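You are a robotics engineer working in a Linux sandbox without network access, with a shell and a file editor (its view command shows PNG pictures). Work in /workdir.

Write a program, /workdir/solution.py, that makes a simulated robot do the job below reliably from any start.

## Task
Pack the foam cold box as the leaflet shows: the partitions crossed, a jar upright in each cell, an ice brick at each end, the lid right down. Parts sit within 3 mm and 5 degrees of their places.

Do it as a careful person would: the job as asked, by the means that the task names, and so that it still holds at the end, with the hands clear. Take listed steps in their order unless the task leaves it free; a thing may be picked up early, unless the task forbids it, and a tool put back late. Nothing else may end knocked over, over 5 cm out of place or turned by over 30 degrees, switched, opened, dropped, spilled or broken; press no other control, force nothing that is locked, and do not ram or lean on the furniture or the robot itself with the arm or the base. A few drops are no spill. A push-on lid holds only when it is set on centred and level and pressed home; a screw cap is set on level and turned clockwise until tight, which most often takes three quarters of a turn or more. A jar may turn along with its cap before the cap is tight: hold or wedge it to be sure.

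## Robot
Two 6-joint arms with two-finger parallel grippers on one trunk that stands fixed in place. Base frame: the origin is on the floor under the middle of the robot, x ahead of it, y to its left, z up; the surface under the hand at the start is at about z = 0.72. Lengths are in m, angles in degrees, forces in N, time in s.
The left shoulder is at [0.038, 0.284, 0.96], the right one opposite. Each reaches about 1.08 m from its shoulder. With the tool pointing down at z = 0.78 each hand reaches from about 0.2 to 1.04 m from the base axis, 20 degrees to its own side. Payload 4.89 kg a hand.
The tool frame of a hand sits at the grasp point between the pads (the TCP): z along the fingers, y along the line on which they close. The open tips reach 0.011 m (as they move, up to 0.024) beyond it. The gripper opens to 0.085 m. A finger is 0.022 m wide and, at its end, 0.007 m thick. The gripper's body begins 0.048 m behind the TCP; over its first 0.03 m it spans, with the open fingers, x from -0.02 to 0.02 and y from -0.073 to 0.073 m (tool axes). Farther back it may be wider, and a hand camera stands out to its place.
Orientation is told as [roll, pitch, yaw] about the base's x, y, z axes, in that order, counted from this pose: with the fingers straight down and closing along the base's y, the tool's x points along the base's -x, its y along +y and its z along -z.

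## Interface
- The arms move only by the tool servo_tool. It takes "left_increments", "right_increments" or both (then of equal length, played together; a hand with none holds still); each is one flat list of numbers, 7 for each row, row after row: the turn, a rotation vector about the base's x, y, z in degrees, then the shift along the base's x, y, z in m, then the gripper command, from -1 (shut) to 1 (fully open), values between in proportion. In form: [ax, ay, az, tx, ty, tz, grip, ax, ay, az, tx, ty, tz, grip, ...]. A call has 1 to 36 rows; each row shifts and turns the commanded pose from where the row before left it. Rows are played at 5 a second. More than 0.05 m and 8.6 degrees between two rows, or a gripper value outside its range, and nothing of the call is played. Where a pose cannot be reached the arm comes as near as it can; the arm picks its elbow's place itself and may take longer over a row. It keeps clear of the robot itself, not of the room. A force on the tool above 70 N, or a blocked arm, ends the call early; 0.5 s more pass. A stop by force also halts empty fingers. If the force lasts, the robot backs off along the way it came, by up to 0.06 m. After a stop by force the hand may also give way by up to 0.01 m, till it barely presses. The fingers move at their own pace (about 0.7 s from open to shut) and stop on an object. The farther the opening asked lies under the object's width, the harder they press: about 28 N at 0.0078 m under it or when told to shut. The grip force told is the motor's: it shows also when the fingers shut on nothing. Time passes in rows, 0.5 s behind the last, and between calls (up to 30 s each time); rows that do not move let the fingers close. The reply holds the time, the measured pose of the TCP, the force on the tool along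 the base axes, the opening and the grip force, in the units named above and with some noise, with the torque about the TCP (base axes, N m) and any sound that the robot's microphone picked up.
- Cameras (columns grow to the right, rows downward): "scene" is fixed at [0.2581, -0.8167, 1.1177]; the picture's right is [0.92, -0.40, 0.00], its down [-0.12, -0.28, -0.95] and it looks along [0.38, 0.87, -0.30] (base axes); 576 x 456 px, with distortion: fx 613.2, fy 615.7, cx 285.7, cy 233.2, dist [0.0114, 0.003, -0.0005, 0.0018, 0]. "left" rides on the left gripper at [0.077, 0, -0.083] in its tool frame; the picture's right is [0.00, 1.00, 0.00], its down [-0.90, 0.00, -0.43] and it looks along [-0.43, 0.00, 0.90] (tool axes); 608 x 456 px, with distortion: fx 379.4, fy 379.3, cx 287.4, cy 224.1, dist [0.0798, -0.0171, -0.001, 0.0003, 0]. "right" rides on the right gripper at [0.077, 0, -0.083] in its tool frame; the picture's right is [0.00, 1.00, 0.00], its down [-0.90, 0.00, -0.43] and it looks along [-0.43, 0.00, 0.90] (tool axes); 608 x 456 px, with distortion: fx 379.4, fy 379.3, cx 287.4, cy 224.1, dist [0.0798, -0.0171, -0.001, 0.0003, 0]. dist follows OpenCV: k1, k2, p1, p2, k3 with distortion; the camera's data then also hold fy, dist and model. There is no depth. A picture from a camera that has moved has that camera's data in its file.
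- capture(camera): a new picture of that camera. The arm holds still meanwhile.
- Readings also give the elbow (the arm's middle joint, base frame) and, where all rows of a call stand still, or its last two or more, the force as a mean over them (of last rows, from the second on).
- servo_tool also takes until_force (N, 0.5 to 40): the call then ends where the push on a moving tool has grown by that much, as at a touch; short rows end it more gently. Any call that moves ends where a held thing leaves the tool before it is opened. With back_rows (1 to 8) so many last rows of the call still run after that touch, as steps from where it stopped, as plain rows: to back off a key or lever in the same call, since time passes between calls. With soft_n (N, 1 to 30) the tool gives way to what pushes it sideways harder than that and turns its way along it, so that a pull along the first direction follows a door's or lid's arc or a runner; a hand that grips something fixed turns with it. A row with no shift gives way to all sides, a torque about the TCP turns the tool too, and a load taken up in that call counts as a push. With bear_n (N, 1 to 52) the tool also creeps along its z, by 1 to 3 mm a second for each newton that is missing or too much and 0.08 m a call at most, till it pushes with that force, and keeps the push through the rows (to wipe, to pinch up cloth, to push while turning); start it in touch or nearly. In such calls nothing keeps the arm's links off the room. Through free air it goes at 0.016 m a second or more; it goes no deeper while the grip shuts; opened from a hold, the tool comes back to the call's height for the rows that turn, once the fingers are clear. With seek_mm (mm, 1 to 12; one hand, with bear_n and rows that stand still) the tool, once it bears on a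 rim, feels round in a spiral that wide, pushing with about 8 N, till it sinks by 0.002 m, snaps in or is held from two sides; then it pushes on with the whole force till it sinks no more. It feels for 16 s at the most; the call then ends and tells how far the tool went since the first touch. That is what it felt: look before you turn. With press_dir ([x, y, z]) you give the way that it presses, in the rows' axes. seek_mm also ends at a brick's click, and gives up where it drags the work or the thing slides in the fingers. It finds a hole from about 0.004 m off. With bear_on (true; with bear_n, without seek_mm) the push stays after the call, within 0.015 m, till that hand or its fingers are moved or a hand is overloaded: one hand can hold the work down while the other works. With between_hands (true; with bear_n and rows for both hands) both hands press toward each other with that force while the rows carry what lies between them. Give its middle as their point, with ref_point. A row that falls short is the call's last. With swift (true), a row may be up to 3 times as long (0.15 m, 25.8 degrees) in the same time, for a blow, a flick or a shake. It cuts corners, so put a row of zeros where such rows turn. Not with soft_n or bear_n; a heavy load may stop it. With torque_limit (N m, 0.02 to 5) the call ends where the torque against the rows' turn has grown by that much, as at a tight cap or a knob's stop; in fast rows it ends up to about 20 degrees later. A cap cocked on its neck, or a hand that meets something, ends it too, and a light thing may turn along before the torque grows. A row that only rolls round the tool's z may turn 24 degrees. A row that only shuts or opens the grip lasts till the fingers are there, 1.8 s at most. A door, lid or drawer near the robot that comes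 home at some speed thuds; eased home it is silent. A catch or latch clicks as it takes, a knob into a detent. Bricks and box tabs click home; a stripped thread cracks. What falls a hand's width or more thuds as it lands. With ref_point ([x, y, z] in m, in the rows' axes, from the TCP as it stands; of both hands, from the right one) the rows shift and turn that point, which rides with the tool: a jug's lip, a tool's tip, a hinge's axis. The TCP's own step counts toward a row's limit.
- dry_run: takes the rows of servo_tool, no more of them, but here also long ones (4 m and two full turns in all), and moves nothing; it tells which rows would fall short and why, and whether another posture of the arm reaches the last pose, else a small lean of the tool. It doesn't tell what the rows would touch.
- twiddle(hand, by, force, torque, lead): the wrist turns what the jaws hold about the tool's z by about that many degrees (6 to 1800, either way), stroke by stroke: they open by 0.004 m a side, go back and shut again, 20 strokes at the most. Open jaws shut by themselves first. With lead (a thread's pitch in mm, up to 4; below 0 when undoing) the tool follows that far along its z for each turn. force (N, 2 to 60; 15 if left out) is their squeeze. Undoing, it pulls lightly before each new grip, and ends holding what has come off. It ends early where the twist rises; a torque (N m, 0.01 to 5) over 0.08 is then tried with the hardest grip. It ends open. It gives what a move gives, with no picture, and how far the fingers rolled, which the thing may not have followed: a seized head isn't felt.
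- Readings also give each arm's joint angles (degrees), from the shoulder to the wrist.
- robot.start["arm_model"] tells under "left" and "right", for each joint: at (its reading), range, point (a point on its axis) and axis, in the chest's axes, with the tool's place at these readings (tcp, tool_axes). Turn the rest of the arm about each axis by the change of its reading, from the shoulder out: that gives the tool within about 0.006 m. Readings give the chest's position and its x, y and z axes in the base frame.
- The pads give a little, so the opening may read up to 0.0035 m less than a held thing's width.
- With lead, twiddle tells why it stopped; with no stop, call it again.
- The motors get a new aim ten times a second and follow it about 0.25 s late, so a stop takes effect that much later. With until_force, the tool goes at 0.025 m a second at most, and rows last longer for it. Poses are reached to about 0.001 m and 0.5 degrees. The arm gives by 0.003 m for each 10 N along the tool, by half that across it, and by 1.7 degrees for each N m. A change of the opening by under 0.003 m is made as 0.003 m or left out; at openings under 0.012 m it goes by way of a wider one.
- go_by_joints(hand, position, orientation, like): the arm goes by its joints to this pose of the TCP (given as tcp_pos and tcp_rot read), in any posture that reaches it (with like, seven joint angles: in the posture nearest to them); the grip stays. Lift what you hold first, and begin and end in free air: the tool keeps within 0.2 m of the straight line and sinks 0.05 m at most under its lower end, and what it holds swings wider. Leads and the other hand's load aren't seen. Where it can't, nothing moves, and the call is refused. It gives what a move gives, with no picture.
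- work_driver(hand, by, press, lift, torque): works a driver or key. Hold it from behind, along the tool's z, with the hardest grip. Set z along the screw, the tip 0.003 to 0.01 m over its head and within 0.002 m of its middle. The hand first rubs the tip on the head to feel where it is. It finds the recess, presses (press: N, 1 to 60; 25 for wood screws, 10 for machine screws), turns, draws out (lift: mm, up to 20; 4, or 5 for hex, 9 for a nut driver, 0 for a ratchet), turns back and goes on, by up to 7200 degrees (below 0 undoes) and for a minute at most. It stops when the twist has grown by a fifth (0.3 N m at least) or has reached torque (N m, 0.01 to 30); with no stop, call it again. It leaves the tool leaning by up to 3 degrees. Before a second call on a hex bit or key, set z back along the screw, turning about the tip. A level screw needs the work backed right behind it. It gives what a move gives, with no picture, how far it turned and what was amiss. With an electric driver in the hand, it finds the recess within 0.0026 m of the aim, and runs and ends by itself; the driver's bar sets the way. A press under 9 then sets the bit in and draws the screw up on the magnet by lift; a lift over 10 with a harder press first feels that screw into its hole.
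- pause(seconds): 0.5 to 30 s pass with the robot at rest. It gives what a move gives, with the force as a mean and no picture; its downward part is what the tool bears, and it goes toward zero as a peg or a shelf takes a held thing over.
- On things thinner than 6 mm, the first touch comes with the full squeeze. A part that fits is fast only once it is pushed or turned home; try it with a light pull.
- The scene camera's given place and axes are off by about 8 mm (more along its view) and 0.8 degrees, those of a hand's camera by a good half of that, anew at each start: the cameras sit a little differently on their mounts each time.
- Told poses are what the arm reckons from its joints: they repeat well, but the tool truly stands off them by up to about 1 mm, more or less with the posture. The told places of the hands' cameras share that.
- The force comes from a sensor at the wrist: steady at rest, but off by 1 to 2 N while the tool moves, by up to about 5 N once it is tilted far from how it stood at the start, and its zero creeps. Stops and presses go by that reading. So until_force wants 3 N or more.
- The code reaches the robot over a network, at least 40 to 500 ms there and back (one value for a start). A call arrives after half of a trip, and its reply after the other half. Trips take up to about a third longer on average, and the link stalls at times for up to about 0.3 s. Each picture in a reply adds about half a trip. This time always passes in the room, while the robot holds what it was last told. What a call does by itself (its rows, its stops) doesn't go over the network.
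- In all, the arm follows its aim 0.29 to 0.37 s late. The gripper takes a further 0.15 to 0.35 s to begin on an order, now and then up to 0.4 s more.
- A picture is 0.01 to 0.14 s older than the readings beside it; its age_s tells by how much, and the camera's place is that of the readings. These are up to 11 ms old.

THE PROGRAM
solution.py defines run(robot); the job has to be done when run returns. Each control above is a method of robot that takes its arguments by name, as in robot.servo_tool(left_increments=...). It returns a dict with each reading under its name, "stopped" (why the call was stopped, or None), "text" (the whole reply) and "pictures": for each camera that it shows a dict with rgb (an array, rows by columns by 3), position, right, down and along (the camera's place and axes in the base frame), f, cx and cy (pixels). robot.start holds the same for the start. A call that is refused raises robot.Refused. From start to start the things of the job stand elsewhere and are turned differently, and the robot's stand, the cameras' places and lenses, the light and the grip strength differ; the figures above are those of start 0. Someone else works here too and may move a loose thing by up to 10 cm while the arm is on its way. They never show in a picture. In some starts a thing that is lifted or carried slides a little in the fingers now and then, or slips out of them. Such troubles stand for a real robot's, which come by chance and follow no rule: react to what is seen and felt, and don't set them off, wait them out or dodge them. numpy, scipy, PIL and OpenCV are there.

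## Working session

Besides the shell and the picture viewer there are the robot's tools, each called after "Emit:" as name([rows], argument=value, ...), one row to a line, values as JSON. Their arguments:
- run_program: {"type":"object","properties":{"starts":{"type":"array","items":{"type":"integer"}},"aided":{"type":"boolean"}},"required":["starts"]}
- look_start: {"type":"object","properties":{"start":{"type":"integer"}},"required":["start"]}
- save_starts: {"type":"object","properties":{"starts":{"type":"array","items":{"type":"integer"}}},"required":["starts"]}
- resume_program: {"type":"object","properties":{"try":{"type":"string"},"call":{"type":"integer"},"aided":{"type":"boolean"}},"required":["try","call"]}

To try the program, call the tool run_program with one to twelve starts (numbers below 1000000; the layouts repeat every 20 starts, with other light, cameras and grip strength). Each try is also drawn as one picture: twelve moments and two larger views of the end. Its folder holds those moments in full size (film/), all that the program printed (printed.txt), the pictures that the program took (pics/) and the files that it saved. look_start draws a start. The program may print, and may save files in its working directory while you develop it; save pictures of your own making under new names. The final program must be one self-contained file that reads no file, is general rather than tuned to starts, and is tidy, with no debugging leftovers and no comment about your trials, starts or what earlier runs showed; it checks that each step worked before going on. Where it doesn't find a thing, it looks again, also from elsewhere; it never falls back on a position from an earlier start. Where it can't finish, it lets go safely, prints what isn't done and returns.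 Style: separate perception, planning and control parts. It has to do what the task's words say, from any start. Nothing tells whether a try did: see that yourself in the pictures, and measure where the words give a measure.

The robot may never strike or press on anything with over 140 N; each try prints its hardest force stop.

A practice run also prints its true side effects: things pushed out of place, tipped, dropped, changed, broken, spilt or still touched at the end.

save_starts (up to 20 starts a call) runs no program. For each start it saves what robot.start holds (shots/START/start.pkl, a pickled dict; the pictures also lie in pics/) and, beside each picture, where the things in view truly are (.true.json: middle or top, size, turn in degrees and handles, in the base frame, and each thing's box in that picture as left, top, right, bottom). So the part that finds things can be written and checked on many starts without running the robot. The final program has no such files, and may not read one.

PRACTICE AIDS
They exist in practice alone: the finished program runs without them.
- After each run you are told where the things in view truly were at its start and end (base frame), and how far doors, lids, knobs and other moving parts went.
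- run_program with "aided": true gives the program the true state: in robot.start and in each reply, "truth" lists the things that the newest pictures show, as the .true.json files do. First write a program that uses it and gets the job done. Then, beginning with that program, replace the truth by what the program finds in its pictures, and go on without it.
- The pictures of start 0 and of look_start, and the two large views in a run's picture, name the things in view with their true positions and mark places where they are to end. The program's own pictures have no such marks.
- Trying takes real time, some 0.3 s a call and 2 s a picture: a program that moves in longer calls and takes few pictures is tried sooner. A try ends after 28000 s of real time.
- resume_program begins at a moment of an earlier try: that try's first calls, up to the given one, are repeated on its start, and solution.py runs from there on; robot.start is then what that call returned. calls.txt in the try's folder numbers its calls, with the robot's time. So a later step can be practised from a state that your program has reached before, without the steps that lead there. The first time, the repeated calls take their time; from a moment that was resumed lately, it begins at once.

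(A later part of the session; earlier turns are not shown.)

```bash
cd /workdir && cat src/d_plan.py src/e_control.py
```

```text
# ============================================================================
# Planning: where the parts go, how they are held and from where they are seen.
# ============================================================================

FLOOR = 0.014       # the box's floor above its foot
LID_SEAT = 0.062    # the lid's foot above the box's when it is right down
CARRY = TABLE + 0.104   # a carried part's foot clears everything on the table at this height
TRAVEL = TABLE + 0.16   # and so does an empty hand with its TCP at this one


@dataclass
class Handling:
    height: float           # of the TCP above the part's foot
    approach: float         # opening on the way down
    widths: tuple           # least and greatest opening read while it is held
    release: float          # opening to let go
    distance: float         # from which it is measured
    look_turn: float = 0.0  # the hand's yaw for that, from the part's
    along: float = 0.0      # of the TCP from the part's middle
    tolerance: float = 0.003    # how far from its place it may be seen to stand


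# The long partition is held off its middle, so that the fingers pass the short one.
HANDLING = {
    SHORT_CARD: Handling(0.049, 0.016, (0.001, 0.005), release=0.018, distance=0.22, look_turn=90, tolerance=0.005),
    LONG_CARD: Handling(0.049, 0.016, (0.001, 0.005), release=0.018, distance=0.22, look_turn=90, tolerance=0.005,
                        along=-0.02),
    JAR: Handling(0.075, 0.066, (0.044, 0.049), release=0.056, distance=0.2, tolerance=0.002),
    BRICK: Handling(0.069, 0.046, (0.024, 0.028), release=0.036, distance=0.22, tolerance=0.0023),
    LID: Handling(0.069, 0.04, (0.012, 0.028), release=0.04, distance=0.32, look_turn=90),
}
PARTITIONS = (SHORT_CARD, LONG_CARD)


@dataclass(eq=False)
class Place:
    shape: Shape
    pose: np.ndarray    # in the box's frame


CONTENTS = [Place(SHORT_CARD, upright(0, 0, FLOOR, -90)), Place(LONG_CARD, upright(0, 0, FLOOR)),
            *[Place(JAR, upright(x, y, FLOOR, -90)) for y in (-0.0308, 0.0308) for x in (0.0348, -0.0348)],
            *[Place(BRICK, upright(x, 0, FLOOR, -90)) for x in (0.0905, -0.0905)]]
LID_PLACE = Place(LID, upright(z=LID_SEAT))

# Spots that together show one half of the table, for y on that side.
SWEEP = [(0.64, 0.3), (0.8, 0.3), (0.7, 0.02), (0.48, 0.3), (0.52, 0.02), (0.7, 0.54), (0.86, 0.06)]
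# Distance, yaw and lean of views of the box.
OVERHEAD_VIEW = (0.29, 0, 0)
ALL_ROUND_VIEWS = [(0.31, 70, 0), (0.31, -70, 0), (0.24, 0, 0), (0.26, -20, 20)]
INSPECTION_VIEWS = [(0.26, 35, 20), (0.26, -35, 20)]
FALLEN_VIEWS = [(0.27, 65, 12), (0.27, 0, -44), (0.27, -65, 12)]


def pointing(position, yaw=0.0, lean=0.0):
    """A tool pose with the fingers down, leaning away from the camera's side by `lean`."""
    return frame(position, Rotation.from_euler("yz", [-lean, yaw], degrees=True).as_matrix() @ DOWN)


def viewpoint(target, distance, yaw=0.0, lean=0.0):
    """The tool pose that shows `target` in the part of the picture that the fingers leave free."""
    sight = CAMERA_PLACE + distance * np.array([-np.sin(np.radians(18)), 0, np.cos(np.radians(18))])
    tool = pointing((0, 0, 0), yaw, lean)
    tool[:3, 3] = target - tool[:3, :3] @ sight
    return tool


def box_viewpoint(box, distance, yaw, lean):
    return viewpoint(top_of(BOX, box), distance, wrap(yaw_of(box) - 90) + yaw, lean)


def at_height(pose, z):
    return upright(z=z - pose[2, 3]) @ pose


def facing(pose, yaw):
    """The pose itself or its half turn, whichever has its yaw nearer to `yaw`."""
    return pose if abs(wrap(yaw_of(pose) - yaw, period=360)) <= 90 else pose @ upright(yaw=180)


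def tool_on_part(shape, lean):
    handling = HANDLING[shape]
    return pointing((handling.along, 0, handling.height), 0, lean)


def inside(box, pose, margin=0.0):
    return bool(np.all(np.abs(relative(box, pose)[:2, 3]) - margin < (0.125, 0.08)))


def misplacement(shape, pose, target):
    """How far the worst point of a part is from where it belongs, seen from above."""
    if shape.round:
        return apart(pose, target)
    ends = np.outer((-1, 1), (shape.points[:, 0].max(), 0, 0))
    return np.linalg.norm((apply(facing(pose, yaw_of(target)), ends) - apply(target, ends))[:, :2], axis=1).max()


def consensus(shape, poses):
    """The mean of those sightings of a part that another one bears out; None if there are none."""
    agreed = [pose for pose in poses if sum(misplacement(shape, pose, other) < 0.003 for other in poses) > 1]
    if not agreed:
        return None
    return upright(*np.mean([pose[:3, 3] for pose in agreed], axis=0),
                   np.mean([wrap(yaw_of(pose), yaw_of(agreed[0])) for pose in agreed]))


# ============================================================================
# Planning for a fallen part: how to take it, turn it and stand it up again.
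# ============================================================================

MOST_SLANT = 36     # a part can be stood up by a tool that leans so much from its axis


@functools.cache
def gripper(width, opening):
    """The room that the hand takes up while it shuts from `opening` to `width`, in the tool's frame."""
    tip, inner, outer = tip_length(width), width / 2, opening / 2
    solids = [Solid(0.02, max(outer + 0.031, 0.062), -0.08, -0.048), Solid(0.045, 0, -0.2, -0.078),
              Solid(0.035, 0.025, -0.115, -0.062, x=0.068)]
    for half_x, thickness, back in ((0.011, 0.0075, 0), (0.011, 0.0135, 0.007), (0.02, 0.032, 0.039)):
        half_y = (outer + thickness - inner) / 2
        solids += [Solid(half_x, half_y, -0.05, tip - back, y=side * (inner + half_y)) for side in (-1, 1)]
    return Shape("gripper", [], solids, top=0, rest=0, sure=0)


def clearance(shape, pose, points):
    return distance_to(shape.solids, apply(np.linalg.inv(pose), points)).min()


@dataclass(eq=False)
class Grip:
    tool: np.ndarray    # in the part's frame
    width: float
    opening: float
    flaw: float         # grows as the hold is shallower, tighter to enter and farther off the part's middle

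    def slant(self):
        return 180 - tilt_of(self.tool)

    @property
    def room(self):
        return gripper(self.width, self.opening)


@functools.cache
def grips_on(shape):
    """The ways to hold a jar or a brick, from all sides."""
    if shape.round:
        pinches = [((0, 0, z), upright(yaw=yaw), 0.047 if z > 0.055 else 0.05)
                   for z in (0.007, 0.016, 0.028, 0.045, 0.063) for yaw in range(0, 360, 15)]
        pinches += [(shape.middle, nudge((0, 0, 0, roll, 0, 0)), shape.top) for roll in (-90, 90)]
    else:
        pinches = [((x, 0, z), upright(yaw=yaw), 0.026)
                   for x in (-0.049, -0.036, -0.018, 0, 0.018, 0.036, 0.049)
                   for z in (0.007, 0.02, 0.033, 0.046, 0.059) for yaw in (0, 180)]
        pinches += [((x, 0, 0.033), nudge((0, 0, 0, roll, 0, 0)), 0.066)
                    for x in (-0.049, -0.036, -0.023, 0.023, 0.036, 0.049) for roll in (-90, 90)]
    grips = []
    for (point, axes, width), angle, depth in itertools.product(pinches, range(0, 360, 15), (0.012, 0.005)):
        tool = frame(point) @ axes @ nudge((0, 0, 0, 0, angle, 0)) @ upright(z=depth - tip_length(width))
        if apply(np.linalg.inv(tool), shape.points)[:, 2].min() > -0.04:
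            flaw = np.linalg.norm(np.subtract(point, shape.middle)) / 0.05 + (depth < 0.01) + 3 * (width > 0.07)
            grips += [Grip(tool, width, min(width + gap, FULL_OPENING), flaw + tightness)
                      for gap, tightness in ((0.018, 0), (0.009, 0.8))]
    return grips


def unhindered(shape, pose, obstacles, tried):
    """A standing part's pose, turned if it is round, so that the usual grip passes its neighbours; None if it can't."""
    room = gripper(HANDLING[shape].widths[0], HANDLING[shape].approach)
    for yaw in (0, 90, 45, -45) if shape.round else (0,):
        tool = pose @ upright(yaw=yaw) @ tool_on_part(shape, 0)
        if clearance(room, tool, obstacles) > 0.002 and all(alike(tool, other) < 0.5 for other in tried):
            return pose @ upright(yaw=yaw)
    return None


def pickups(shape, pose, obstacles, tried, margin):
    """Grips that get at a part lying at `pose`, the best first; those like the `tried` tool poses come late."""
    def cost(grip):
        tool = pose @ grip.tool
        likeness = sum(alike(tool, other) for other in tried)
        passes = np.digitize(grip.slant, (MOST_SLANT, 125))
        awkwardness = ((180 - tilt_of(tool)) / 18) ** 2 + (twist_of(tool) / 180) ** 2
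        return grip.flaw + awkwardness + 2 * passes + 3 * likeness

    obstacles = obstacles[np.linalg.norm(obstacles - pose[:3, 3], axis=1) < 0.22]
    obstacles = np.vstack([obstacles, (0, 0, 0)])
    for grip in sorted((grip for grip in grips_on(shape) if tilt_of(pose @ grip.tool) > 138), key=cost):
        tool = pose @ grip.tool
        if (abs(twist_of(tool)) < 176 and apply(tool, grip.room.skin(0.004)[0])[:, 2].min() > TABLE + 0.007
                and clearance(grip.room, tool, obstacles) > margin):
            yield grip


def way_out(shape, pose, obstacles):
    """The level direction that leads a part away from what it lies against; None if it lies free."""
    local = apply(np.linalg.inv(pose), obstacles)
    near = local[distance_to(shape.solids, local) < 0.02]
    if not len(near):
        return None
    slope = [np.mean(distance_to(shape.solids, near - 0.001 * axis) - distance_to(shape.solids, near + 0.001 * axis))
             for axis in pose[:2, :3]]
    return np.append(slope, 0) / (np.linalg.norm(slope) + 1e-12)


@functools.cache
def handovers(shape, held, outward):
    """Grips that the hands take in turn till one can stand the part up, each with the part's turn for passing it.

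    The two tools then lean toward each other, each from its own side. None if there is no such way.
    """
    if held.slant < MOST_SLANT:
        return []
    giver = apply(held.tool, held.room.skin(0.005)[0])
    grips = [grip for grip in grips_on(shape) if grip.slant < held.slant - 25 and not MOST_SLANT < grip.slant < 70
             and -0.55 < grip.tool[:3, 2] @ held.tool[:3, 2] < 0.3]
    options = []
    for grip in sorted(grips, key=lambda grip: grip.flaw + grip.slant / 12)[:300]:
        half = np.arccos(grip.tool[:3, 2] @ held.tool[:3, 2]) / 2
        wanted = [(0, side * outward * np.sin(half), -np.cos(half)) for side in (-1, 1)]
        turn = frame(rotation=Rotation.align_vectors(wanted, [held.tool[:3, 2], grip.tool[:3, 2]])[0].as_matrix())
        twists = np.abs([twist_of(turn @ held.tool), twist_of(turn @ grip.tool)])
        room = min(clearance(grip.room, grip.tool, giver), 0.014) if twists.max() < 125 else 0
        if room > 0.005:
            options.append((grip.flaw + grip.slant / 12 + twists[1] / 180 - room / 0.005, grip, turn))
    for _, grip, turn in sorted(options, key=lambda option: option[0])[:6]:
        rest = handovers(shape, grip, -outward)
        if rest is not None:
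            return [(grip, turn @ frame(-shape.middle)), *rest]
    return None


def resting_places(shape, grip, spots, obstacles):
    """Poses to set a part down in on these spots, the best first: upright if the grip allows, else as it hangs."""
    def option(spot, turn):
        pose = upright(*spot[:2, 3]) @ turn @ frame(-shape.middle)
        pose = upright(z=spot[2, 3] - foot_of(shape, pose)) @ pose
        room = min(clearance(shape, pose, obstacles), clearance(grip.room, pose @ grip.tool, obstacles), 0.02)
        return (twist_of(pose @ grip.tool) / 120) ** 2 - room / 0.003 if room > 0.003 else np.inf, pose

    options = []
    for rank, spot in enumerate(spots):
        if grip.slant < MOST_SLANT:
            turns = [upright(yaw=yaw_of(spot) + yaw) for yaw in range(0, 360, 30 if shape.round else 180)]
        else:
            turns = [frame(rotation=pointing((0, 0, 0), yaw)[:3, :3] @ grip.tool[:3, :3].T) for yaw in (-90, 90)]
        cost, pose = min((option(spot, turn) for turn in turns), key=lambda option: option[0])
        options.append((cost + rank / 8, pose))
    return [pose for cost, pose in sorted(options, key=lambda option: option[0]) if cost < np.inf]


# ============================================================================
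# Control: one arm with its gripper and camera.
# ============================================================================

class Setback(Exception):
    """A step went wrong in a way that another attempt may mend."""


@dataclass
class Load:
    shape: Shape
    pose: np.ndarray    # in the tool's frame
    origin: np.ndarray  # where it may be set down again
    release: float      # opening to let go


class Hand:
    def __init__(self, robot, side):
        self.robot, self.side = robot, side
        self.outward = 1 if side == "left" else -1
        self.read(robot.start)
        self.aim, self.opening = self.pose, FULL_OPENING
        self.mount, self.calibrated = np.eye(4), False
        self.load = None
        self.parked = False

    def read(self, reply):
        turn = Rotation.from_euler("xyz", reply[self.side + "_tcp_rot"], degrees=True)
        self.pose = frame(reply[self.side + "_tcp_pos"], turn.as_matrix() @ DOWN)
        self.width = reply[self.side + "_gripper_width"]
        self.grip_force = reply[self.side + "_gripper_force"]

    def step(self, start, goal):
        turn = Rotation.from_matrix(goal[:3, :3] @ start[:3, :3].T).as_rotvec(degrees=True)
        return np.append(turn, goal[:3, 3] - start[:3, 3])

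    def increments(self, steps):
        command = 2 * self.opening / FULL_OPENING - 1
        return {self.side + "_increments": [float(value) for step in steps for value in (*step, command)]}

    def play(self, goal, shares, **options):
        """Goes toward `goal` in rows that take these shares of the way; tells why it was stopped, if it was."""
        step, self.parked = self.step(self.aim, goal), False
        for first in range(0, len(shares), 36):
            try:
                reply = self.robot.servo_tool(**self.increments(np.outer(shares[first:first + 36], step)), **options)
            except self.robot.Refused as refusal:
                raise Setback(f"the {self.side} arm refused a move") from refusal
            self.read(reply)
            if reply["stopped"]:
                if "row's line" in reply["stopped"] and step[3:].any():
                    share = (self.pose[:3, 3] - self.aim[:3, 3]) @ step[3:] / (step[3:] @ step[3:])
                    self.aim = frame(self.aim[:3, 3] + share * step[3:], self.aim[:3, :3])
                else:
                    self.aim = self.pose
                return reply["stopped"]
        self.aim = goal
        return None

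    def rest(self, rows=3):
        for _ in range(3):
            if not self.play(self.aim, np.zeros(rows)):
                break

    def set_opening(self, opening):
        if opening != self.opening:
            self.opening = opening
            self.rest()

    def holds(self, least, greatest=FULL_OPENING):
        if not (least < self.width < greatest and self.grip_force > 0.6):
            self.rest(6)
        return least < self.width < greatest and self.grip_force > 0.6

    def check_load(self):
        if self.load and not self.holds(min(HANDLING[self.load.shape].widths[0], 0.01)):
            name, self.load = self.load.shape.name, None
            raise Setback(f"the {name} slipped out of the fingers")

    def move(self, goal):
        """A straight, smooth move through free air, as near to `goal` as the arm gets."""
        for attempt in range(5):
            step = self.step(self.aim, goal)
            rows = int(np.ceil(1.5 * max(np.linalg.norm(step[3:]) / 0.04, np.linalg.norm(step[:3]) / 8.4, 0.1)))
            times = np.linspace(0, 1, rows + 1)
            stopped = self.play(goal, np.append(np.diff(times ** 2 * (3 - 2 * times)), 0))
            self.check_load()
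            if stopped and "left the tool" not in stopped:
                raise Setback(f"the {self.side} arm was {stopped}")
            if not stopped:
                miss = self.step(self.pose, goal)
                if np.linalg.norm(miss[3:]) < 0.0015 and np.linalg.norm(miss[:3]) < 1:
                    return
                self.aim = self.pose
                if attempt:
                    return

    def lower(self, goal, force, pace=0.005):
        """A slow move that ends at a touch; tells whether there was one."""
        for _ in range(5):
            rows = int(np.linalg.norm(self.step(self.aim, goal)[3:]) / pace) + 1
            stopped = self.play(goal, np.full(rows, 1 / rows), until_force=force)
            if not stopped or "left the tool" not in stopped:
                break
            self.check_load()
        return bool(stopped)

    def feel_toward(self, goal, force):
        """Moves the open fingers round a part; tells whether they got there."""
        return not self.lower(goal, force) or relative(self.pose, goal)[2, 3] < 0.005

    def set_down(self, goal, force):
        """Lowers to a touch, and once more if the arm has strayed sideways on its way."""
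        touched = self.lower(goal, force)
        stray = self.pose[:2, 3] - goal[:2, 3]
        if not touched or np.linalg.norm(stray) < 0.0006:
            return touched
        self.move(upright(*-stray, 0.005) @ self.aim)
        return self.lower(upright(*-stray) @ goal, force)

    def press(self, tool, force):
        """Presses with shut fingers near this pose; gives the height at which they then lightly touch."""
        self.move(upright(z=0.035) @ tool)
        self.set_opening(0)
        self.lower(upright(z=-0.035) @ tool, force, pace=0.0025)
        self.move(upright(z=0.025) @ tool)
        self.rest(8)
        if not self.lower(upright(z=-0.008) @ tool, 3.5):
            return -np.inf
        return apply(self.pose, [(side * 0.009, 0, tip_length(0)) for side in (-1, 1)])[:, 2].min()

    def rise(self):
        """Goes straight up till the fingers and their load are above everything."""
        short = TRAVEL - self.aim[2, 3]
        if self.load:
            short = CARRY - foot_of(self.load.shape, self.aim @ self.load.pose)
        if short > 0.002:
            self.move(upright(z=short) @ self.aim)

    def travel(self, goal):
        self.rise()
        for pose in self.route(self.aim, goal):
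            self.move(pose)

    @staticmethod
    def route(start, goal):
        """The poses to pass, so that the wrist does not turn the short way round into its stop."""
        if abs(twist_of(goal) - twist_of(start)) < 150:
            return [goal]
        return [pointing((start[:3, 3] + goal[:3, 3]) / 2, (twist_of(goal) + twist_of(start)) / 2), goal]

    @property
    def lean(self):
        return np.degrees(np.arcsin(-self.aim[2, 0]))

    def park(self):
        if not self.parked:
            self.travel(pointing((0.45, 0.42 * self.outward, TABLE + 0.33)))
            self.parked = True

    def reaches(self, goals):
        """Whether the arm gets to all of these poses with a little to spare."""
        shoulder = np.array([0.04, 0.4 * self.outward, 0])
        path = [self.aim]
        for goal in goals:
            away = (goal[:3, 3] - shoulder) * (1, 1, 0)
            path += self.route(path[-1], frame(0.012 * away / np.linalg.norm(away)) @ goal)
        steps = [self.step(start, goal) for start, goal in zip(path, path[1:])]
        try:
            return "fall short" not in self.robot.dry_run(**self.increments(steps))["text"]
        except self.robot.Refused:
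            return False

    def look(self):
        view = View(self.robot.capture(camera=self.side)["pictures"][self.side], self.mount)
        view.hide_fingers(self.pose, self.width)
        return view

    def hide_load(self, view):
        if self.load:
            points = apply(self.pose @ self.load.pose, self.load.shape.points)
            view.hide(np.vstack([points, points - (0, 0, 0.008)]))

    def look_from(self, tool):
        self.rise()
        if not self.load:
            self.opening = FULL_OPENING
        self.travel(tool)
        view = self.look()
        self.hide_load(view)
        return view
```

```bash
cd /workdir && sed -n 1,340p src/f_job.py
```

```text
# ============================================================================
# The job.
# ============================================================================

STANDING = np.array([0.006, 0.006, 0.0015, 0.1, 0.1, 4.0])
TRACKING = np.array([0.002, 0.002, 0.0005, 0.1, 0.1, 1.0])


class Packer:
    def __init__(self, robot):
        self.hands = [Hand(robot, "left"), Hand(robot, "right")]
        self.active = self.hands[0]
        self.box = None
        self.packed = {}    # place: pose in the box's frame
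        self.filled = set()     # places where a part was let go
        self.undone = list(CONTENTS)
        self.seen = {shape: [] for shape in HANDLING}
        self.homes = {shape: [] for shape in HANDLING}  # where parts were taken from
        self.tried = []     # tool poses from which a part could not be taken
        self.clutter = np.zeros((0, 3))     # what else stands round the fallen part that was examined last
        self.lid_home = None    # where the lid lay when it was first taken
        self.sweep = [(hand, np.array([x, y * hand.outward, TABLE + 0.06])) for x, y in SWEEP for hand in self.hands]

    def other(self, hand):
        return self.hands[hand is self.hands[0]]

    def use(self, hand):
        self.other(hand).park()
        self.active = hand
        return hand

    def nearer_hand(self, pose):
        return self.hands[int(pose[1, 3] < self.box[1, 3])]

    # ---- The box

    def without_contents(self, view):
        view = view.without_parts()
        for place, pose in self.packed.items():
            if place.shape not in PARTITIONS:
                points = apply(pose, place.shape.points)
                points[:, 2] = np.maximum(points[:, 2], BOX.top)
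                view.hide(apply(self.box, points), margin=2)
        return view

    def box_guesses(self, hand):
        if self.box is not None:
            yield self.box
        for point in sorted((point for owner, point in self.sweep if owner is hand), key=lambda point: abs(point[1])):
            fits = detect(BOX, hand.look_from(viewpoint(point, 0.42)), point, 0.28, leeway=FREE, most=4)
            yield from (facing(on_table(fit.pose), 90) for fit in fits[:2] if fit.support > 0.4)

    def find_box(self, hand):
        """Measures the box from above, searching for it if need be; gives the view and the fit."""
        options = {} if hand.calibrated else dict(leeway=FREE, rises=np.arange(-0.016, 0.017, 0.004), wide=False)
        for guess in self.box_guesses(hand):
            for _ in range(3):
                view = hand.look_from(box_viewpoint(guess, *OVERHEAD_VIEW))
                fit = spot(BOX, view.without_parts(), guess, **options)
                if fit is None:
                    break
                settled, guess = misplacement(BOX, fit.pose, guess) < 0.02, on_table(fit.pose)
                if settled:
                    self.box = guess
                    return view, fit
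        raise Setback("the box is not to be seen")

    def calibrate(self, hand):
        """Finds how the hand's camera truly sits, from views of the box."""
        hand.mount = np.eye(4)
        views, fits = ([item] for item in self.find_box(hand))
        hand.mount, box, misfit = calibrate(views, fits)
        for station in ALL_ROUND_VIEWS:
            view = hand.look_from(box_viewpoint(box, *station))
            fit = spot(BOX, view, box, FREE, rises=(-0.003, 0, 0.003), wide=False)
            if fit:
                views.append(view)
                fits.append(fit)
                hand.mount, box, misfit = calibrate(views, fits)
        if len(views) > 4 and misfit > 0.6:
            all_but_one = itertools.combinations(zip(views, fits), len(views) - 1)
            hand.mount, box, misfit = min((calibrate(*zip(*kept)) for kept in all_but_one), key=lambda found: found[2])
        if len(views) < 4 or misfit > 1.2:
            raise Setback(f"the {hand.side} camera's views of the box disagree")
        self.box, hand.calibrated = box, True

    def track_box(self, hand, view):
        """Updates the box's pose from a near view, else from above; tells whether it still stands where it stood."""
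        before = self.box
        fit = spot(SHADED_BOX, self.without_contents(view), before, TRACKING, wide=False)
        if fit is None or misplacement(BOX, fit.pose, before) > 0.005:
            self.find_box(hand)
            return misplacement(BOX, self.box, before) < 0.002
        self.box = on_table(fit.pose)
        return True

    def look_into_box(self, hand):
        """Inspects the box from above and aslant, and from all round if a part in it is missed; gives the views."""
        above, _ = self.find_box(hand)
        views = [(above, self.box)]
        for stations in (INSPECTION_VIEWS, ALL_ROUND_VIEWS):
            for station in stations:
                view = hand.look_from(box_viewpoint(self.box, *station))
                fit = spot(BOX, view.without_parts(), self.box, TRACKING, wide=False)
                if fit:
                    views.append((view, levelled(fit.pose)))
            if len(views) < 2:
                raise Setback("the box does not stay in its place")
            self.inspect(views)
            if self.filled <= set(self.packed):
                break
        return [view for view, _ in views[:3]]

    def inspect(self, views):
        """Notes what stands in the box and which places are not yet right, from views with the box's pose in each."""
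        for place in reversed(CONTENTS):
            grooved = place.shape in PARTITIONS
            if grooved and any(other.shape is JAR for other in self.packed):
                break
            fits = [(box, fit_packed(place.shape, view, box @ place.pose, play=0 if grooved else 0.012))
                    for view, box in views]
            pose = consensus(place.shape, [relative(box, fit.pose) for box, fit in fits if fit])
            self.packed.pop(place, None)
            if pose is not None:
                self.packed[place] = pose
        self.undone = [place for place in CONTENTS if place not in self.packed
                       or misplacement(place.shape, self.packed[place], place.pose) > HANDLING[place.shape].tolerance]

    # ---- Finding and taking a part

    def loose(self, pose):
        return not inside(self.box, pose)

    def survey(self, hand, point):
        """Notes anew which parts stand round this point; gives the view."""
        view = self.use(hand).look_from(viewpoint(point, 0.42))
        for shape, poses in self.seen.items():
            poses[:] = [pose for pose in poses if apart(pose, frame(point)) > 0.14]
            if any(place.shape is shape and place not in self.packed for place in CONTENTS + [LID_PLACE]):
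                for fit in detect(shape, view, point, 0.28, leeway=STANDING):
                    if (self.loose(fit.pose) and convincing(shape, fit, view)
                            and all(apart(fit.pose, pose) > 0.02 for pose in poses)):
                        poses.append(at_height(levelled(fit.pose), shape.rest))
        return view

    def noted(self, shape):
        """Gives out the noted poses of such parts, the nearest to the box first."""
        poses = self.seen[shape]
        poses.sort(key=lambda pose: apart(pose, self.box))
        while poses:
            yield poses.pop(0)

    def sightings(self, shape):
        """Where such a part may be: first as last seen, then from new looks all over the table."""
        yield from self.noted(shape)
        stops = self.sweep
        if self.homes[shape]:
            stops = sorted(stops, key=lambda stop: np.linalg.norm(stop[1] - self.homes[shape][-1][:3, 3]))
        for hand, point in stops:
            view = self.survey(hand, point)
            yield from self.noted(shape)
            self.seek_fallen(shape, view, point)
            yield from self.noted(shape)

    def seek_fallen(self, shape, view, point):
        """Notes a lid that lies askew in this view, or stands up a jar or brick that lies there."""
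        if shape is LID:
            pose = find_lid([view], upright(*point), 0.28)
            if pose is not None:
                self.note(LID, pose)
        elif shape in (JAR, BRICK) and self.homes[JAR]:
            for guess in self.fallen_in(shape, view, point):
                if self.stand_up(shape, self.examine(shape, guess)):
                    break

    def forget(self, shape, pose):
        self.seen[shape][:] = [other for other in self.seen[shape] if apart(other, pose) > 0.02]

    def note(self, shape, pose):
        self.forget(shape, pose)
        self.seen[shape].append(pose)

    def measure(self, hand, shape, guess):
        """A part's pose from close by, following it if it is not quite at `guess`; None if it isn't seen."""
        handling = HANDLING[shape]
        for _ in range(3):
            yaw = 0 if shape.round else wrap(yaw_of(guess) - handling.look_turn)
            station = top_of(shape, guess), handling.distance, yaw
            if shape is LID:
                pose = find_lid([hand.look_from(viewpoint(*station, lean)) for lean in (0, -28)], guess, 0.16)
            else:
                fit = spot(shape, hand.look_from(viewpoint(*station, 10)), guess, STANDING, wanted=self.loose)
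                pose = fit and levelled(fit.pose)
            if pose is None:
                return None
            if misplacement(shape, pose, guess) < 0.015:
                return upright(*pose[:3, 3]) if shape.round else facing(pose, 15)
            guess = pose
        return None

    def target(self, place, yaw):
        """A place's pose now, turned the way that suits a hand which comes with this yaw."""
        return facing(self.box @ place.pose, np.clip(yaw, -20, 20))

    def choose_lean(self, hand, place, pose):
        target = self.target(place, yaw_of(pose))
        for lean in (0, 10, -10, 18, -18, 26, -26):
            tool = tool_on_part(place.shape, lean)
            if hand.reaches([at_height(pose, CARRY) @ tool, at_height(target, CARRY) @ tool, target @ tool]):
                return lean
        return None

    def grasp(self, hand, shape, pose, lean):
        """Goes down on a part, looking once more on the way, and shuts on it."""
        approach, tool = HANDLING[shape].approach, tool_on_part(shape, lean)
        hand.rise()
        hand.opening = approach
        hand.travel(pose @ upright(z=max(0.045, TRAVEL - (pose @ tool)[2, 3])) @ tool)
        hand.move(pose @ upright(z=0.045) @ tool)
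        fit = refine(shape, pose, hand.look(), (0.0007, 0.002, 0.0007, 0.02, 0.02, 1.0), (5, 3, 2.5, 2.5))
        if fit.support < 0.45 or misplacement(shape, fit.pose, pose) > 0.005:
            raise Setback(f"the {shape.name} is no longer where it was")
        hand.move(fit.pose @ upright(z=0.04) @ tool)
        if not hand.feel_toward(fit.pose @ tool, 6):
            self.tried.append(fit.pose @ tool)
            raise Setback(f"the fingers met something on the way to the {shape.name}")
        self.shut_on(hand, shape, fit.pose, tool)

    def shut_on(self, hand, shape, pose, tool, width=None):
        """Shuts on a part from the tool pose `tool` in its frame, across its usual width or the one given."""
        opening, handling = hand.opening, HANDLING[shape]
        widths, release = ((width - 0.005, width + 0.004), opening) if width else (handling.widths, handling.release)
        for _ in range(2):
            hand.set_opening(0)
            if hand.holds(*widths):
                held = np.linalg.inv(tool)
                held[[0, 2], 3] = relative(hand.pose, pose)[[0, 2], 3]
                hand.load = Load(shape, held, pose, release)
                return
            hand.set_opening(opening)
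        raise Setback(f"the fingers did not get hold of the {shape.name}")

    def make_way(self, hand, shape, pose):
        """The pose by which a standing part can be taken past its neighbours; None if it had to be shifted first."""
        for look_again in (False, True):
            if look_again:
                self.survey(hand, top_of(shape, pose))
            self.forget(shape, pose)
            free = unhindered(shape, pose, cloud(self.scene(), 0.004)[0], self.tried)
            if free is not None:
                return free
        if shape in PARTITIONS:
            self.move_lid_from(hand, shape, pose)
            return pose
        self.stand_up(shape, self.examine(shape, pose))
        return None

    def take(self, place):
        """Finds a part for this place and lifts it; gives the hand that has it."""
        shape = place.shape
        for guess in self.sightings(shape):
            hand = self.use(self.nearer_hand(guess))
            pose = self.measure(hand, shape, guess)
            if pose is not None and shape is not LID:
                pose = self.make_way(hand, shape, pose)
            lean = None if pose is None else self.choose_lean(hand, place, pose)
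            if lean is not None:
                self.note(shape, pose)
                self.grasp(hand, shape, pose, lean)
                self.homes[shape] = [home for home in self.homes[shape] if apart(home, pose) > 0.03] + [pose]
                hand.rise()
                self.forget(shape, pose)
                return hand
        raise Setback(f"no {shape.name} is to be seen within reach")

    # ---- Packing

    def let_go(self, hand):
        """Opens the fingers. A jar's cap may cling to a pad: a fresh grip lower down frees it."""
        load, hand.load = hand.load, None
        pose, gap = hand.pose @ load.pose, hand.pose[:3, 1] * (load.release - hand.width) / 2
        hand.set_opening(load.release)
        for _ in range(2):
            if load.shape is JAR and clings(JAR, hand.look(), pose, gap):
                hand.lower(upright(z=-0.002) @ hand.aim, 8)
                hand.set_opening(0)
                hand.set_opening(load.release)
            else:
                break

    def put_back(self, hand):
        """Sets the load down at its origin, or on a free spot if something is in the way there."""
        load, shape = hand.load, hand.load.shape
        spare = self.resting_poses(hand) if shape in (JAR, BRICK) else ()
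        others = (pose for pose in spare if apart(pose, load.origin) > 0.03)
        for pose in itertools.islice(itertools.chain([load.origin], others), 4):
            tool, foot = pose @ np.linalg.inv(load.pose), foot_of(shape, pose)
            hand.travel(upright(z=CARRY - foot) @ tool)
            hand.lower(upright(z=-0.002 if shape in PARTITIONS else TABLE - 0.006 - foot) @ tool, 5)
            if foot_of(shape, hand.pose @ load.pose) < foot + 0.025:
                break
        self.let_go(hand)
        if shape is LID or tilt_of(pose) < 1:
            self.note(shape, pose)

    def shift(self, hand, target):
        """Lifts the load just clear and sets it down at a pose close by."""
        tool = np.linalg.inv(hand.load.pose)
        hand.move(upright(z=0.004) @ hand.load.origin @ tool)
        hand.move(upright(z=0.004) @ target @ tool)
        hand.set_down(upright(z=-0.005) @ target @ tool, 5)
        self.let_go(hand)

    def push_home(self, hand, shape, pose, lean, forces):
        """Presses on a part that should stand at `pose`; tells whether it is then felt to be right down."""
        summit = shape.points[:, 2].max()
        tool = pose @ pointing((HANDLING[shape].along, 0, summit), 0, lean) @ upright(z=-tip_length(0))
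        return any(abs(hand.press(tool, force) - pose[2, 3] - summit) < 0.002 for force in forces)

    def insert(self, hand, place):
        load, shape = hand.load, place.shape
        taken_at = yaw_of(load.origin)

        def tool_for(height, shift=(0, 0)):
            target = self.target(place, taken_at) @ upright(*shift)
            return at_height(target, height) @ np.linalg.inv(load.pose)

        for shift in [(0, 0), (0, 0), (0.0015, 0), (-0.0015, 0), (0, 0.0015), (0, -0.0015)]:
            hand.travel(tool_for(CARRY))
            view = hand.look()
            if shape not in PARTITIONS:
                fit = fit_held(shape, view, hand.pose @ load.pose)
                if fit.support < 0.55:
                    raise Setback(f"the {shape.name} sits badly in the fingers")
                load.pose = relative(hand.pose, fit.pose)
            hand.hide_load(view)
            if not self.track_box(hand, view):
                continue
```

```bash
cd /workdir && sed -n 341,660p src/f_job.py
```

```text
            hand.move(tool_for(CARRY - 0.004, shift))
            descend = hand.lower if shape in PARTITIONS else hand.set_down
            touched = descend(tool_for(TABLE + FLOOR - 0.006, shift), 6)
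            excess = (hand.pose @ load.pose)[2, 3] - TABLE - FLOOR
            if touched and excess < 0.022:
                self.filled.add(place)
                self.let_go(hand)
                if shape in PARTITIONS and excess > 0.002:
                    if not self.push_home(hand, shape, self.target(place, taken_at), hand.lean, (8, 16)):
                        raise Setback(f"the {shape.name} is not right down")
                return
        raise Setback(f"the {shape.name} does not go in")

    def reseat(self, hand, place):
        """Shifts a part that stands in its cell, but not in the middle of it."""
        shape = place.shape
        target = self.target(place, 0)
        pose = facing(self.box @ self.packed[place], yaw_of(target))
        tool = tool_on_part(shape, self.choose_lean(hand, place, pose) or 0)
        hand.rise()
        hand.opening = HANDLING[shape].release
        hand.travel(at_height(pose @ tool, TRAVEL))
        if hand.lower(pose @ tool, 5):
            hand.move(upright(z=0.001) @ hand.aim)
        self.shut_on(hand, shape, pose, tool)
        self.shift(hand, target)

    # ---- A jar or brick that has fallen over

    def scene(self):
        return [(BOX, self.box), *[(place.shape, self.box @ pose) for place, pose in self.packed.items()],
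                *[(shape, pose) for shape, poses in self.seen.items() for pose in poses]]

    def obstacles(self):
        return np.vstack([cloud(self.scene(), 0.004)[0], self.clutter])

    def fallen_in(self, shape, view, point):
        """Where such parts seem to lie in this view; one that has already been reached for in vain comes last."""
        found = []
        for _ in range(2):
            scene = self.scene() + [(shape, pose) for pose in found]
            guess = fit_fallen(shape, [view], scene, upright(*point), 0.22, 0.28, loose=True)
            if guess is None:
                break
            found.append(guess)
        middle = frame(shape.middle)
        return sorted(found, key=lambda pose: sum(apart(pose @ middle, tool) < 0.06 for tool in self.tried))

    def examine(self, shape, guess):
        """The pose of a part seen lying at about `guess`, from three sides; None if there is none."""
        for _ in range(2):
            if guess is None:
                break
            hand, centre = self.use(self.nearer_hand(guess)), apply(guess, shape.middle)
            views = [hand.look_from(viewpoint(centre, *station)) for station in FALLEN_VIEWS]
            guess = fit_fallen(shape, views, self.scene(), upright(*centre), 0.05, 0.05, self.loose(upright(*centre)))
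            if guess is not None and np.linalg.norm(apply(guess, shape.middle) - centre) < 0.05:
                pose = sharpen(shape, guess, views)
                self.clutter = find_clutter(views, self.scene() + [(shape, pose)], centre)
                return pose
        return None

    def choose_pickup(self, shape, pose):
        """A hand and its grip: if possible one from which the part can be stood up, else any that shifts it."""
        if pose is None:
            return None, None
        near = self.nearer_hand(pose)
        for margin in (0.001, -0.002):
            grips = list(itertools.islice(pickups(shape, pose, self.obstacles(), self.tried, margin), 80))
            for hand, choosy in ((near, True), (self.other(near), True), (near, False)):
                usable = (grip for grip in grips if not choosy or handovers(shape, grip, hand.outward) is not None)
                for grip in itertools.islice(usable, 8):
                    if self.use(hand).reaches([upright(z=0.12) @ pose @ grip.tool, pose @ grip.tool]):
                        return hand, grip
        return None, None

    def free_spots(self, shape):
        """Where there may be room for a part: where others were taken from, beside those and in front of the box."""
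        def amid(*shapes):
            return np.mean([home[:3, 3] for kind in shapes for home in self.homes[kind]], axis=0)

        spots = list(self.homes[shape])
        if self.homes[JAR]:
            spots += [upright(*amid(JAR), yaw) for yaw in (0, 90)]
        front = min(home[0, 3] for homes in self.homes.values() for home in homes)
        spots += [upright(x, self.box[1, 3] + y, TABLE, 90) for x in (front, front - 0.03) for y in (-0.04, 0.04)]
        rack = upright(*amid(*PARTITIONS), yaw_of(self.homes[SHORT_CARD][0]))
        return spots + [rack @ upright(x, 0, 0, 90) for x in (-0.1, 0.1)]

    def resting_poses(self, hand):
        """Where the hand can set its jar or brick down, the best first."""
        shape, grip = hand.load.shape, Grip(np.linalg.inv(hand.load.pose), hand.width, hand.load.release, 0)
        for pose in resting_places(shape, grip, self.free_spots(shape), self.obstacles()):
            if hand.reaches([upright(z=CARRY - TABLE) @ pose @ grip.tool, pose @ grip.tool]):
                yield pose

    def choose_resting_place(self, hand):
        pose = next(self.resting_poses(hand), None)
        if pose is None:
            raise Setback(f"there is no room for the {hand.load.shape.name}")
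        hand.load.origin = pose

    def close_in(self, hand, shape, pose, grip, standoff):
        """Comes at a part along the fingers and shuts on it; backs off if that fails."""
        tool = pose @ grip.tool
        hand.opening = grip.opening
        hand.travel(tool @ upright(z=-standoff))
        try:
            if not hand.feel_toward(tool, 5):
                raise Setback(f"the fingers met something on the way to the fallen {shape.name}")
            self.shut_on(hand, shape, pose, grip.tool, grip.width)
        except Setback:
            self.tried.append(tool)
            hand.move(tool @ upright(z=-standoff))
            raise

    def hand_over(self, giver, grip, turn):
        """Has the other hand take the part by this grip, above where it is to stand; gives that hand."""
        taker, load = self.other(giver), giver.load
        giver.move(at_height(giver.aim, max(giver.aim[2, 3], TABLE + 0.18)))
        for share in (0, 0.5, 1):
            pose = upright(*(1 - share) * load.origin[:2, 3] + (share * 0.58, 0), TABLE + 0.18) @ turn
            if giver.reaches([pose @ np.linalg.inv(load.pose)]):
                giver.travel(pose @ np.linalg.inv(load.pose))
                if taker.reaches([pose @ grip.tool]):
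                    break
        else:
            raise Setback(f"the hands cannot pass the {load.shape.name}")
        self.close_in(taker, load.shape, pose, grip, 0.07)
        giver.load = None
        giver.set_opening(load.release)
        giver.move(giver.aim @ upright(z=-0.08))
        self.choose_resting_place(self.use(taker))
        return taker

    def drag(self, shape, pose):
        """Draws a part away from what it lies against with the finger tips; gives where it should then be."""
        hand, points = self.use(self.nearer_hand(pose)), apply(pose, shape.skin(0.004)[0])
        central = points[np.linalg.norm((points - apply(pose, shape.middle))[:, :2], axis=1) < 0.004]
        top = central[central[:, 2].argmax()]
        away = way_out(shape, pose, self.obstacles())
        if away is None:
            return None
        tool = pointing(top + (0, 0, tip_length(0)), wrap(np.degrees(np.arctan2(away[1], away[0]))))
        if not hand.reaches([at_height(tool, TRAVEL), tool]):
            return None
        hand.rise()
        hand.opening = 0
        hand.travel(at_height(tool, TRAVEL))
        if hand.lower(upright(z=-0.012) @ tool, 4):
            hand.play(frame(0.028 * away) @ hand.aim, np.full(8, 1 / 8), bear_n=7)
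        hand.rise()
        return frame(0.028 * away) @ pose

    def stand_up(self, shape, pose):
        """Picks up a part that lies at `pose` and stands it on a free spot; tells whether it could be got at."""
        hand, grip = self.choose_pickup(shape, pose)
        if hand is None and pose is not None and self.loose(pose @ frame(shape.middle)):
            pose = self.examine(shape, self.drag(shape, pose))
            hand, grip = self.choose_pickup(shape, pose)
        if hand is None:
            return False
        tool = pose @ grip.tool
        self.close_in(hand, shape, pose, grip, max(0.05, (tool[2, 3] - TRAVEL) / tool[2, 2]))
        hand.rise()
        self.choose_resting_place(hand)
        for passing in handovers(shape, grip, hand.outward) or []:
            hand = self.hand_over(hand, *passing)
        self.put_back(hand)
        return True

    def empty_out(self, views):
        """Takes out a jar or brick that has fallen into the box or against it; tells whether there was one."""
        for shape in (BRICK, JAR):
            if self.homes[shape] and any(place.shape is shape and place not in self.packed for place in CONTENTS):
                guess = fit_fallen(shape, views, self.scene(), self.box, 0.13, 0.085, loose=False)
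                near = guess is not None and inside(self.box, guess @ frame(shape.middle), 0.02)
                pose = self.examine(shape, guess) if near else None
                if pose is not None:
                    if not self.stand_up(shape, pose):
                        raise Setback(f"the fallen {shape.name} cannot be got at")
                    return True
        return False

    # ---- The lid

    def locate_lid(self, hand):
        for guess in self.sightings(LID):
            pose = self.measure(self.use(hand), LID, guess)
            if pose is not None:
                self.seen[LID][:] = [pose]
                return pose
        return None

    def move_lid_from(self, hand, shape, pose):
        """Draws the lid back a little if it lies too close beside this partition for the fingers."""
        lid = self.locate_lid(hand)
        lacking = 0 if lid is None else 0.036 - clearance(LID, lid, apply(pose, shape.skin(0.004)[0]))
        if lacking > 0.008:
            target = frame(pose[:3, 1] * np.sign(relative(pose, lid)[1, 3]) * lacking) @ lid
            self.grasp(hand, LID, lid, self.choose_lean(hand, LID_PLACE, lid) or 0)
            self.shift(hand, target)
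            self.seen[LID][:] = [target]
        self.use(hand)

    def box_unmoved(self, hand):
        """Has the free hand look at the box under the hovering lid."""
        watcher = self.other(hand)
        view = watcher.look_from(viewpoint(top_of(BOX, self.box), 0.42, wrap(yaw_of(self.box), 90 * hand.outward), 35))
        view.hide(apply(hand.pose @ hand.load.pose, LID.points))
        fit = refine(BOX, self.box, self.without_contents(view), TRACKING, (5, 3, 2.5, 2.5))
        return fit.weakest > 0.4 and misplacement(BOX, fit.pose, self.box) < 0.005

    @staticmethod
    def seat_lid(hand, tool):
        """The grip squashes the lid, so it is let spring back just above its seat and then centred by loose fingers."""
        hand.lower(upright(z=0.009) @ tool, 4, pace=0.0025)
        hand.load = None
        hand.set_opening(0.052)
        hand.lower(upright(z=0.004) @ tool, 5)
        hand.set_opening(0.028)
        hand.set_opening(HANDLING[LID].release)

    def close_box(self):
        """Sets the lid on and presses it home."""
        if self.active is not self.hands[0]:
            self.find_box(self.use(self.hands[0]))
        hand = self.take(LID_PLACE)
        origin = hand.load.origin
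        if self.lid_home is None:
            self.lid_home = origin
        tool = np.linalg.inv(hand.load.pose)
        beside = upright(min(origin[0, 3], self.box[0, 3]), origin[1, 3], CARRY, yaw_of(origin))
        for _ in range(3):
            hand.travel(beside @ tool)
            target = self.target(LID_PLACE, yaw_of(origin))
            hand.travel(at_height(target, CARRY + 0.04) @ tool)
            if self.box_unmoved(hand):
                break
            hand.travel(beside @ tool)
            self.find_box(self.other(hand))
            self.other(hand).park()
        else:
            raise Setback("the box does not stay in its place")
        hand.move(at_height(target, CARRY) @ tool)
        self.seat_lid(hand, target @ tool)
        if not self.push_home(hand, LID, target, hand.lean, (25, 40)):
            raise Setback("the lid is not right down")
        seen = self.measure(hand, LID, target)
        if seen is not None and (tilt_of(seen) > 3 or abs(seen[2, 3] - target[2, 3]) > 0.005):
            raise Setback("the lid sits askew")

    def clear_box(self):
        """Takes a lid that has come to lie on or against the box back to where it lay at first."""
        hand = self.nearer_hand(self.lid_home)
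        pose = self.locate_lid(hand)
        if pose is None or apart(pose, self.lid_home) < 0.03:
            return
        if clearance(LID, pose, cloud([(BOX, self.box)], 0.004)[0]) < 0.03:
            self.grasp(hand, LID, pose, self.choose_lean(hand, LID_PLACE, pose) or 0)
            self.seen[LID].clear()
            hand.load.origin = facing(self.lid_home, np.clip(yaw_of(pose), -20, 20))
            self.put_back(hand)

    # ---- The whole

    def step(self):
        """Looks at how things stand and does the next thing; tells whether that finished the job."""
        for hand in reversed(self.hands):
            if not hand.calibrated:
                self.calibrate(self.use(hand))
        if self.lid_home is not None:
            self.clear_box()
        if self.empty_out(self.look_into_box(self.use(self.active))):
            return False
        if not self.undone:
            self.close_box()
            return True
        place = self.undone[0]
        if place in self.packed:
            self.reseat(self.active, place)
        else:
            self.insert(self.take(place), place)
        return False

    def make_safe(self, withdraw):
        """Sets down whatever is held and withdraws the hands."""
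        for hand in self.hands:
            for _ in range(3):
                try:
                    if hand.load:
                        self.use(hand)
                        self.put_back(hand)
                    withdraw(hand)
                    break
                except Setback as setback:
                    print(f"Setback: {setback}.")

    def run(self):
        setbacks, done = Counter(), False
        for _ in range(40):
            try:
                done = self.step()
            except Setback as setback:
                print(f"Setback: {setback}.")
                setbacks[str(setback)] += 1
                self.make_safe(Hand.rise)
            if done or any(count > (1 if "to be seen" in text else 6) for text, count in setbacks.items()):
                break
        self.make_safe(Hand.park)
        missing = ", ".join(place.shape.name for place in self.undone + [LID_PLACE])
        print("Done: the box is packed and the lid is right down." if done else f"Not in place: {missing}.")


def run(robot):
    Packer(robot).run()
```

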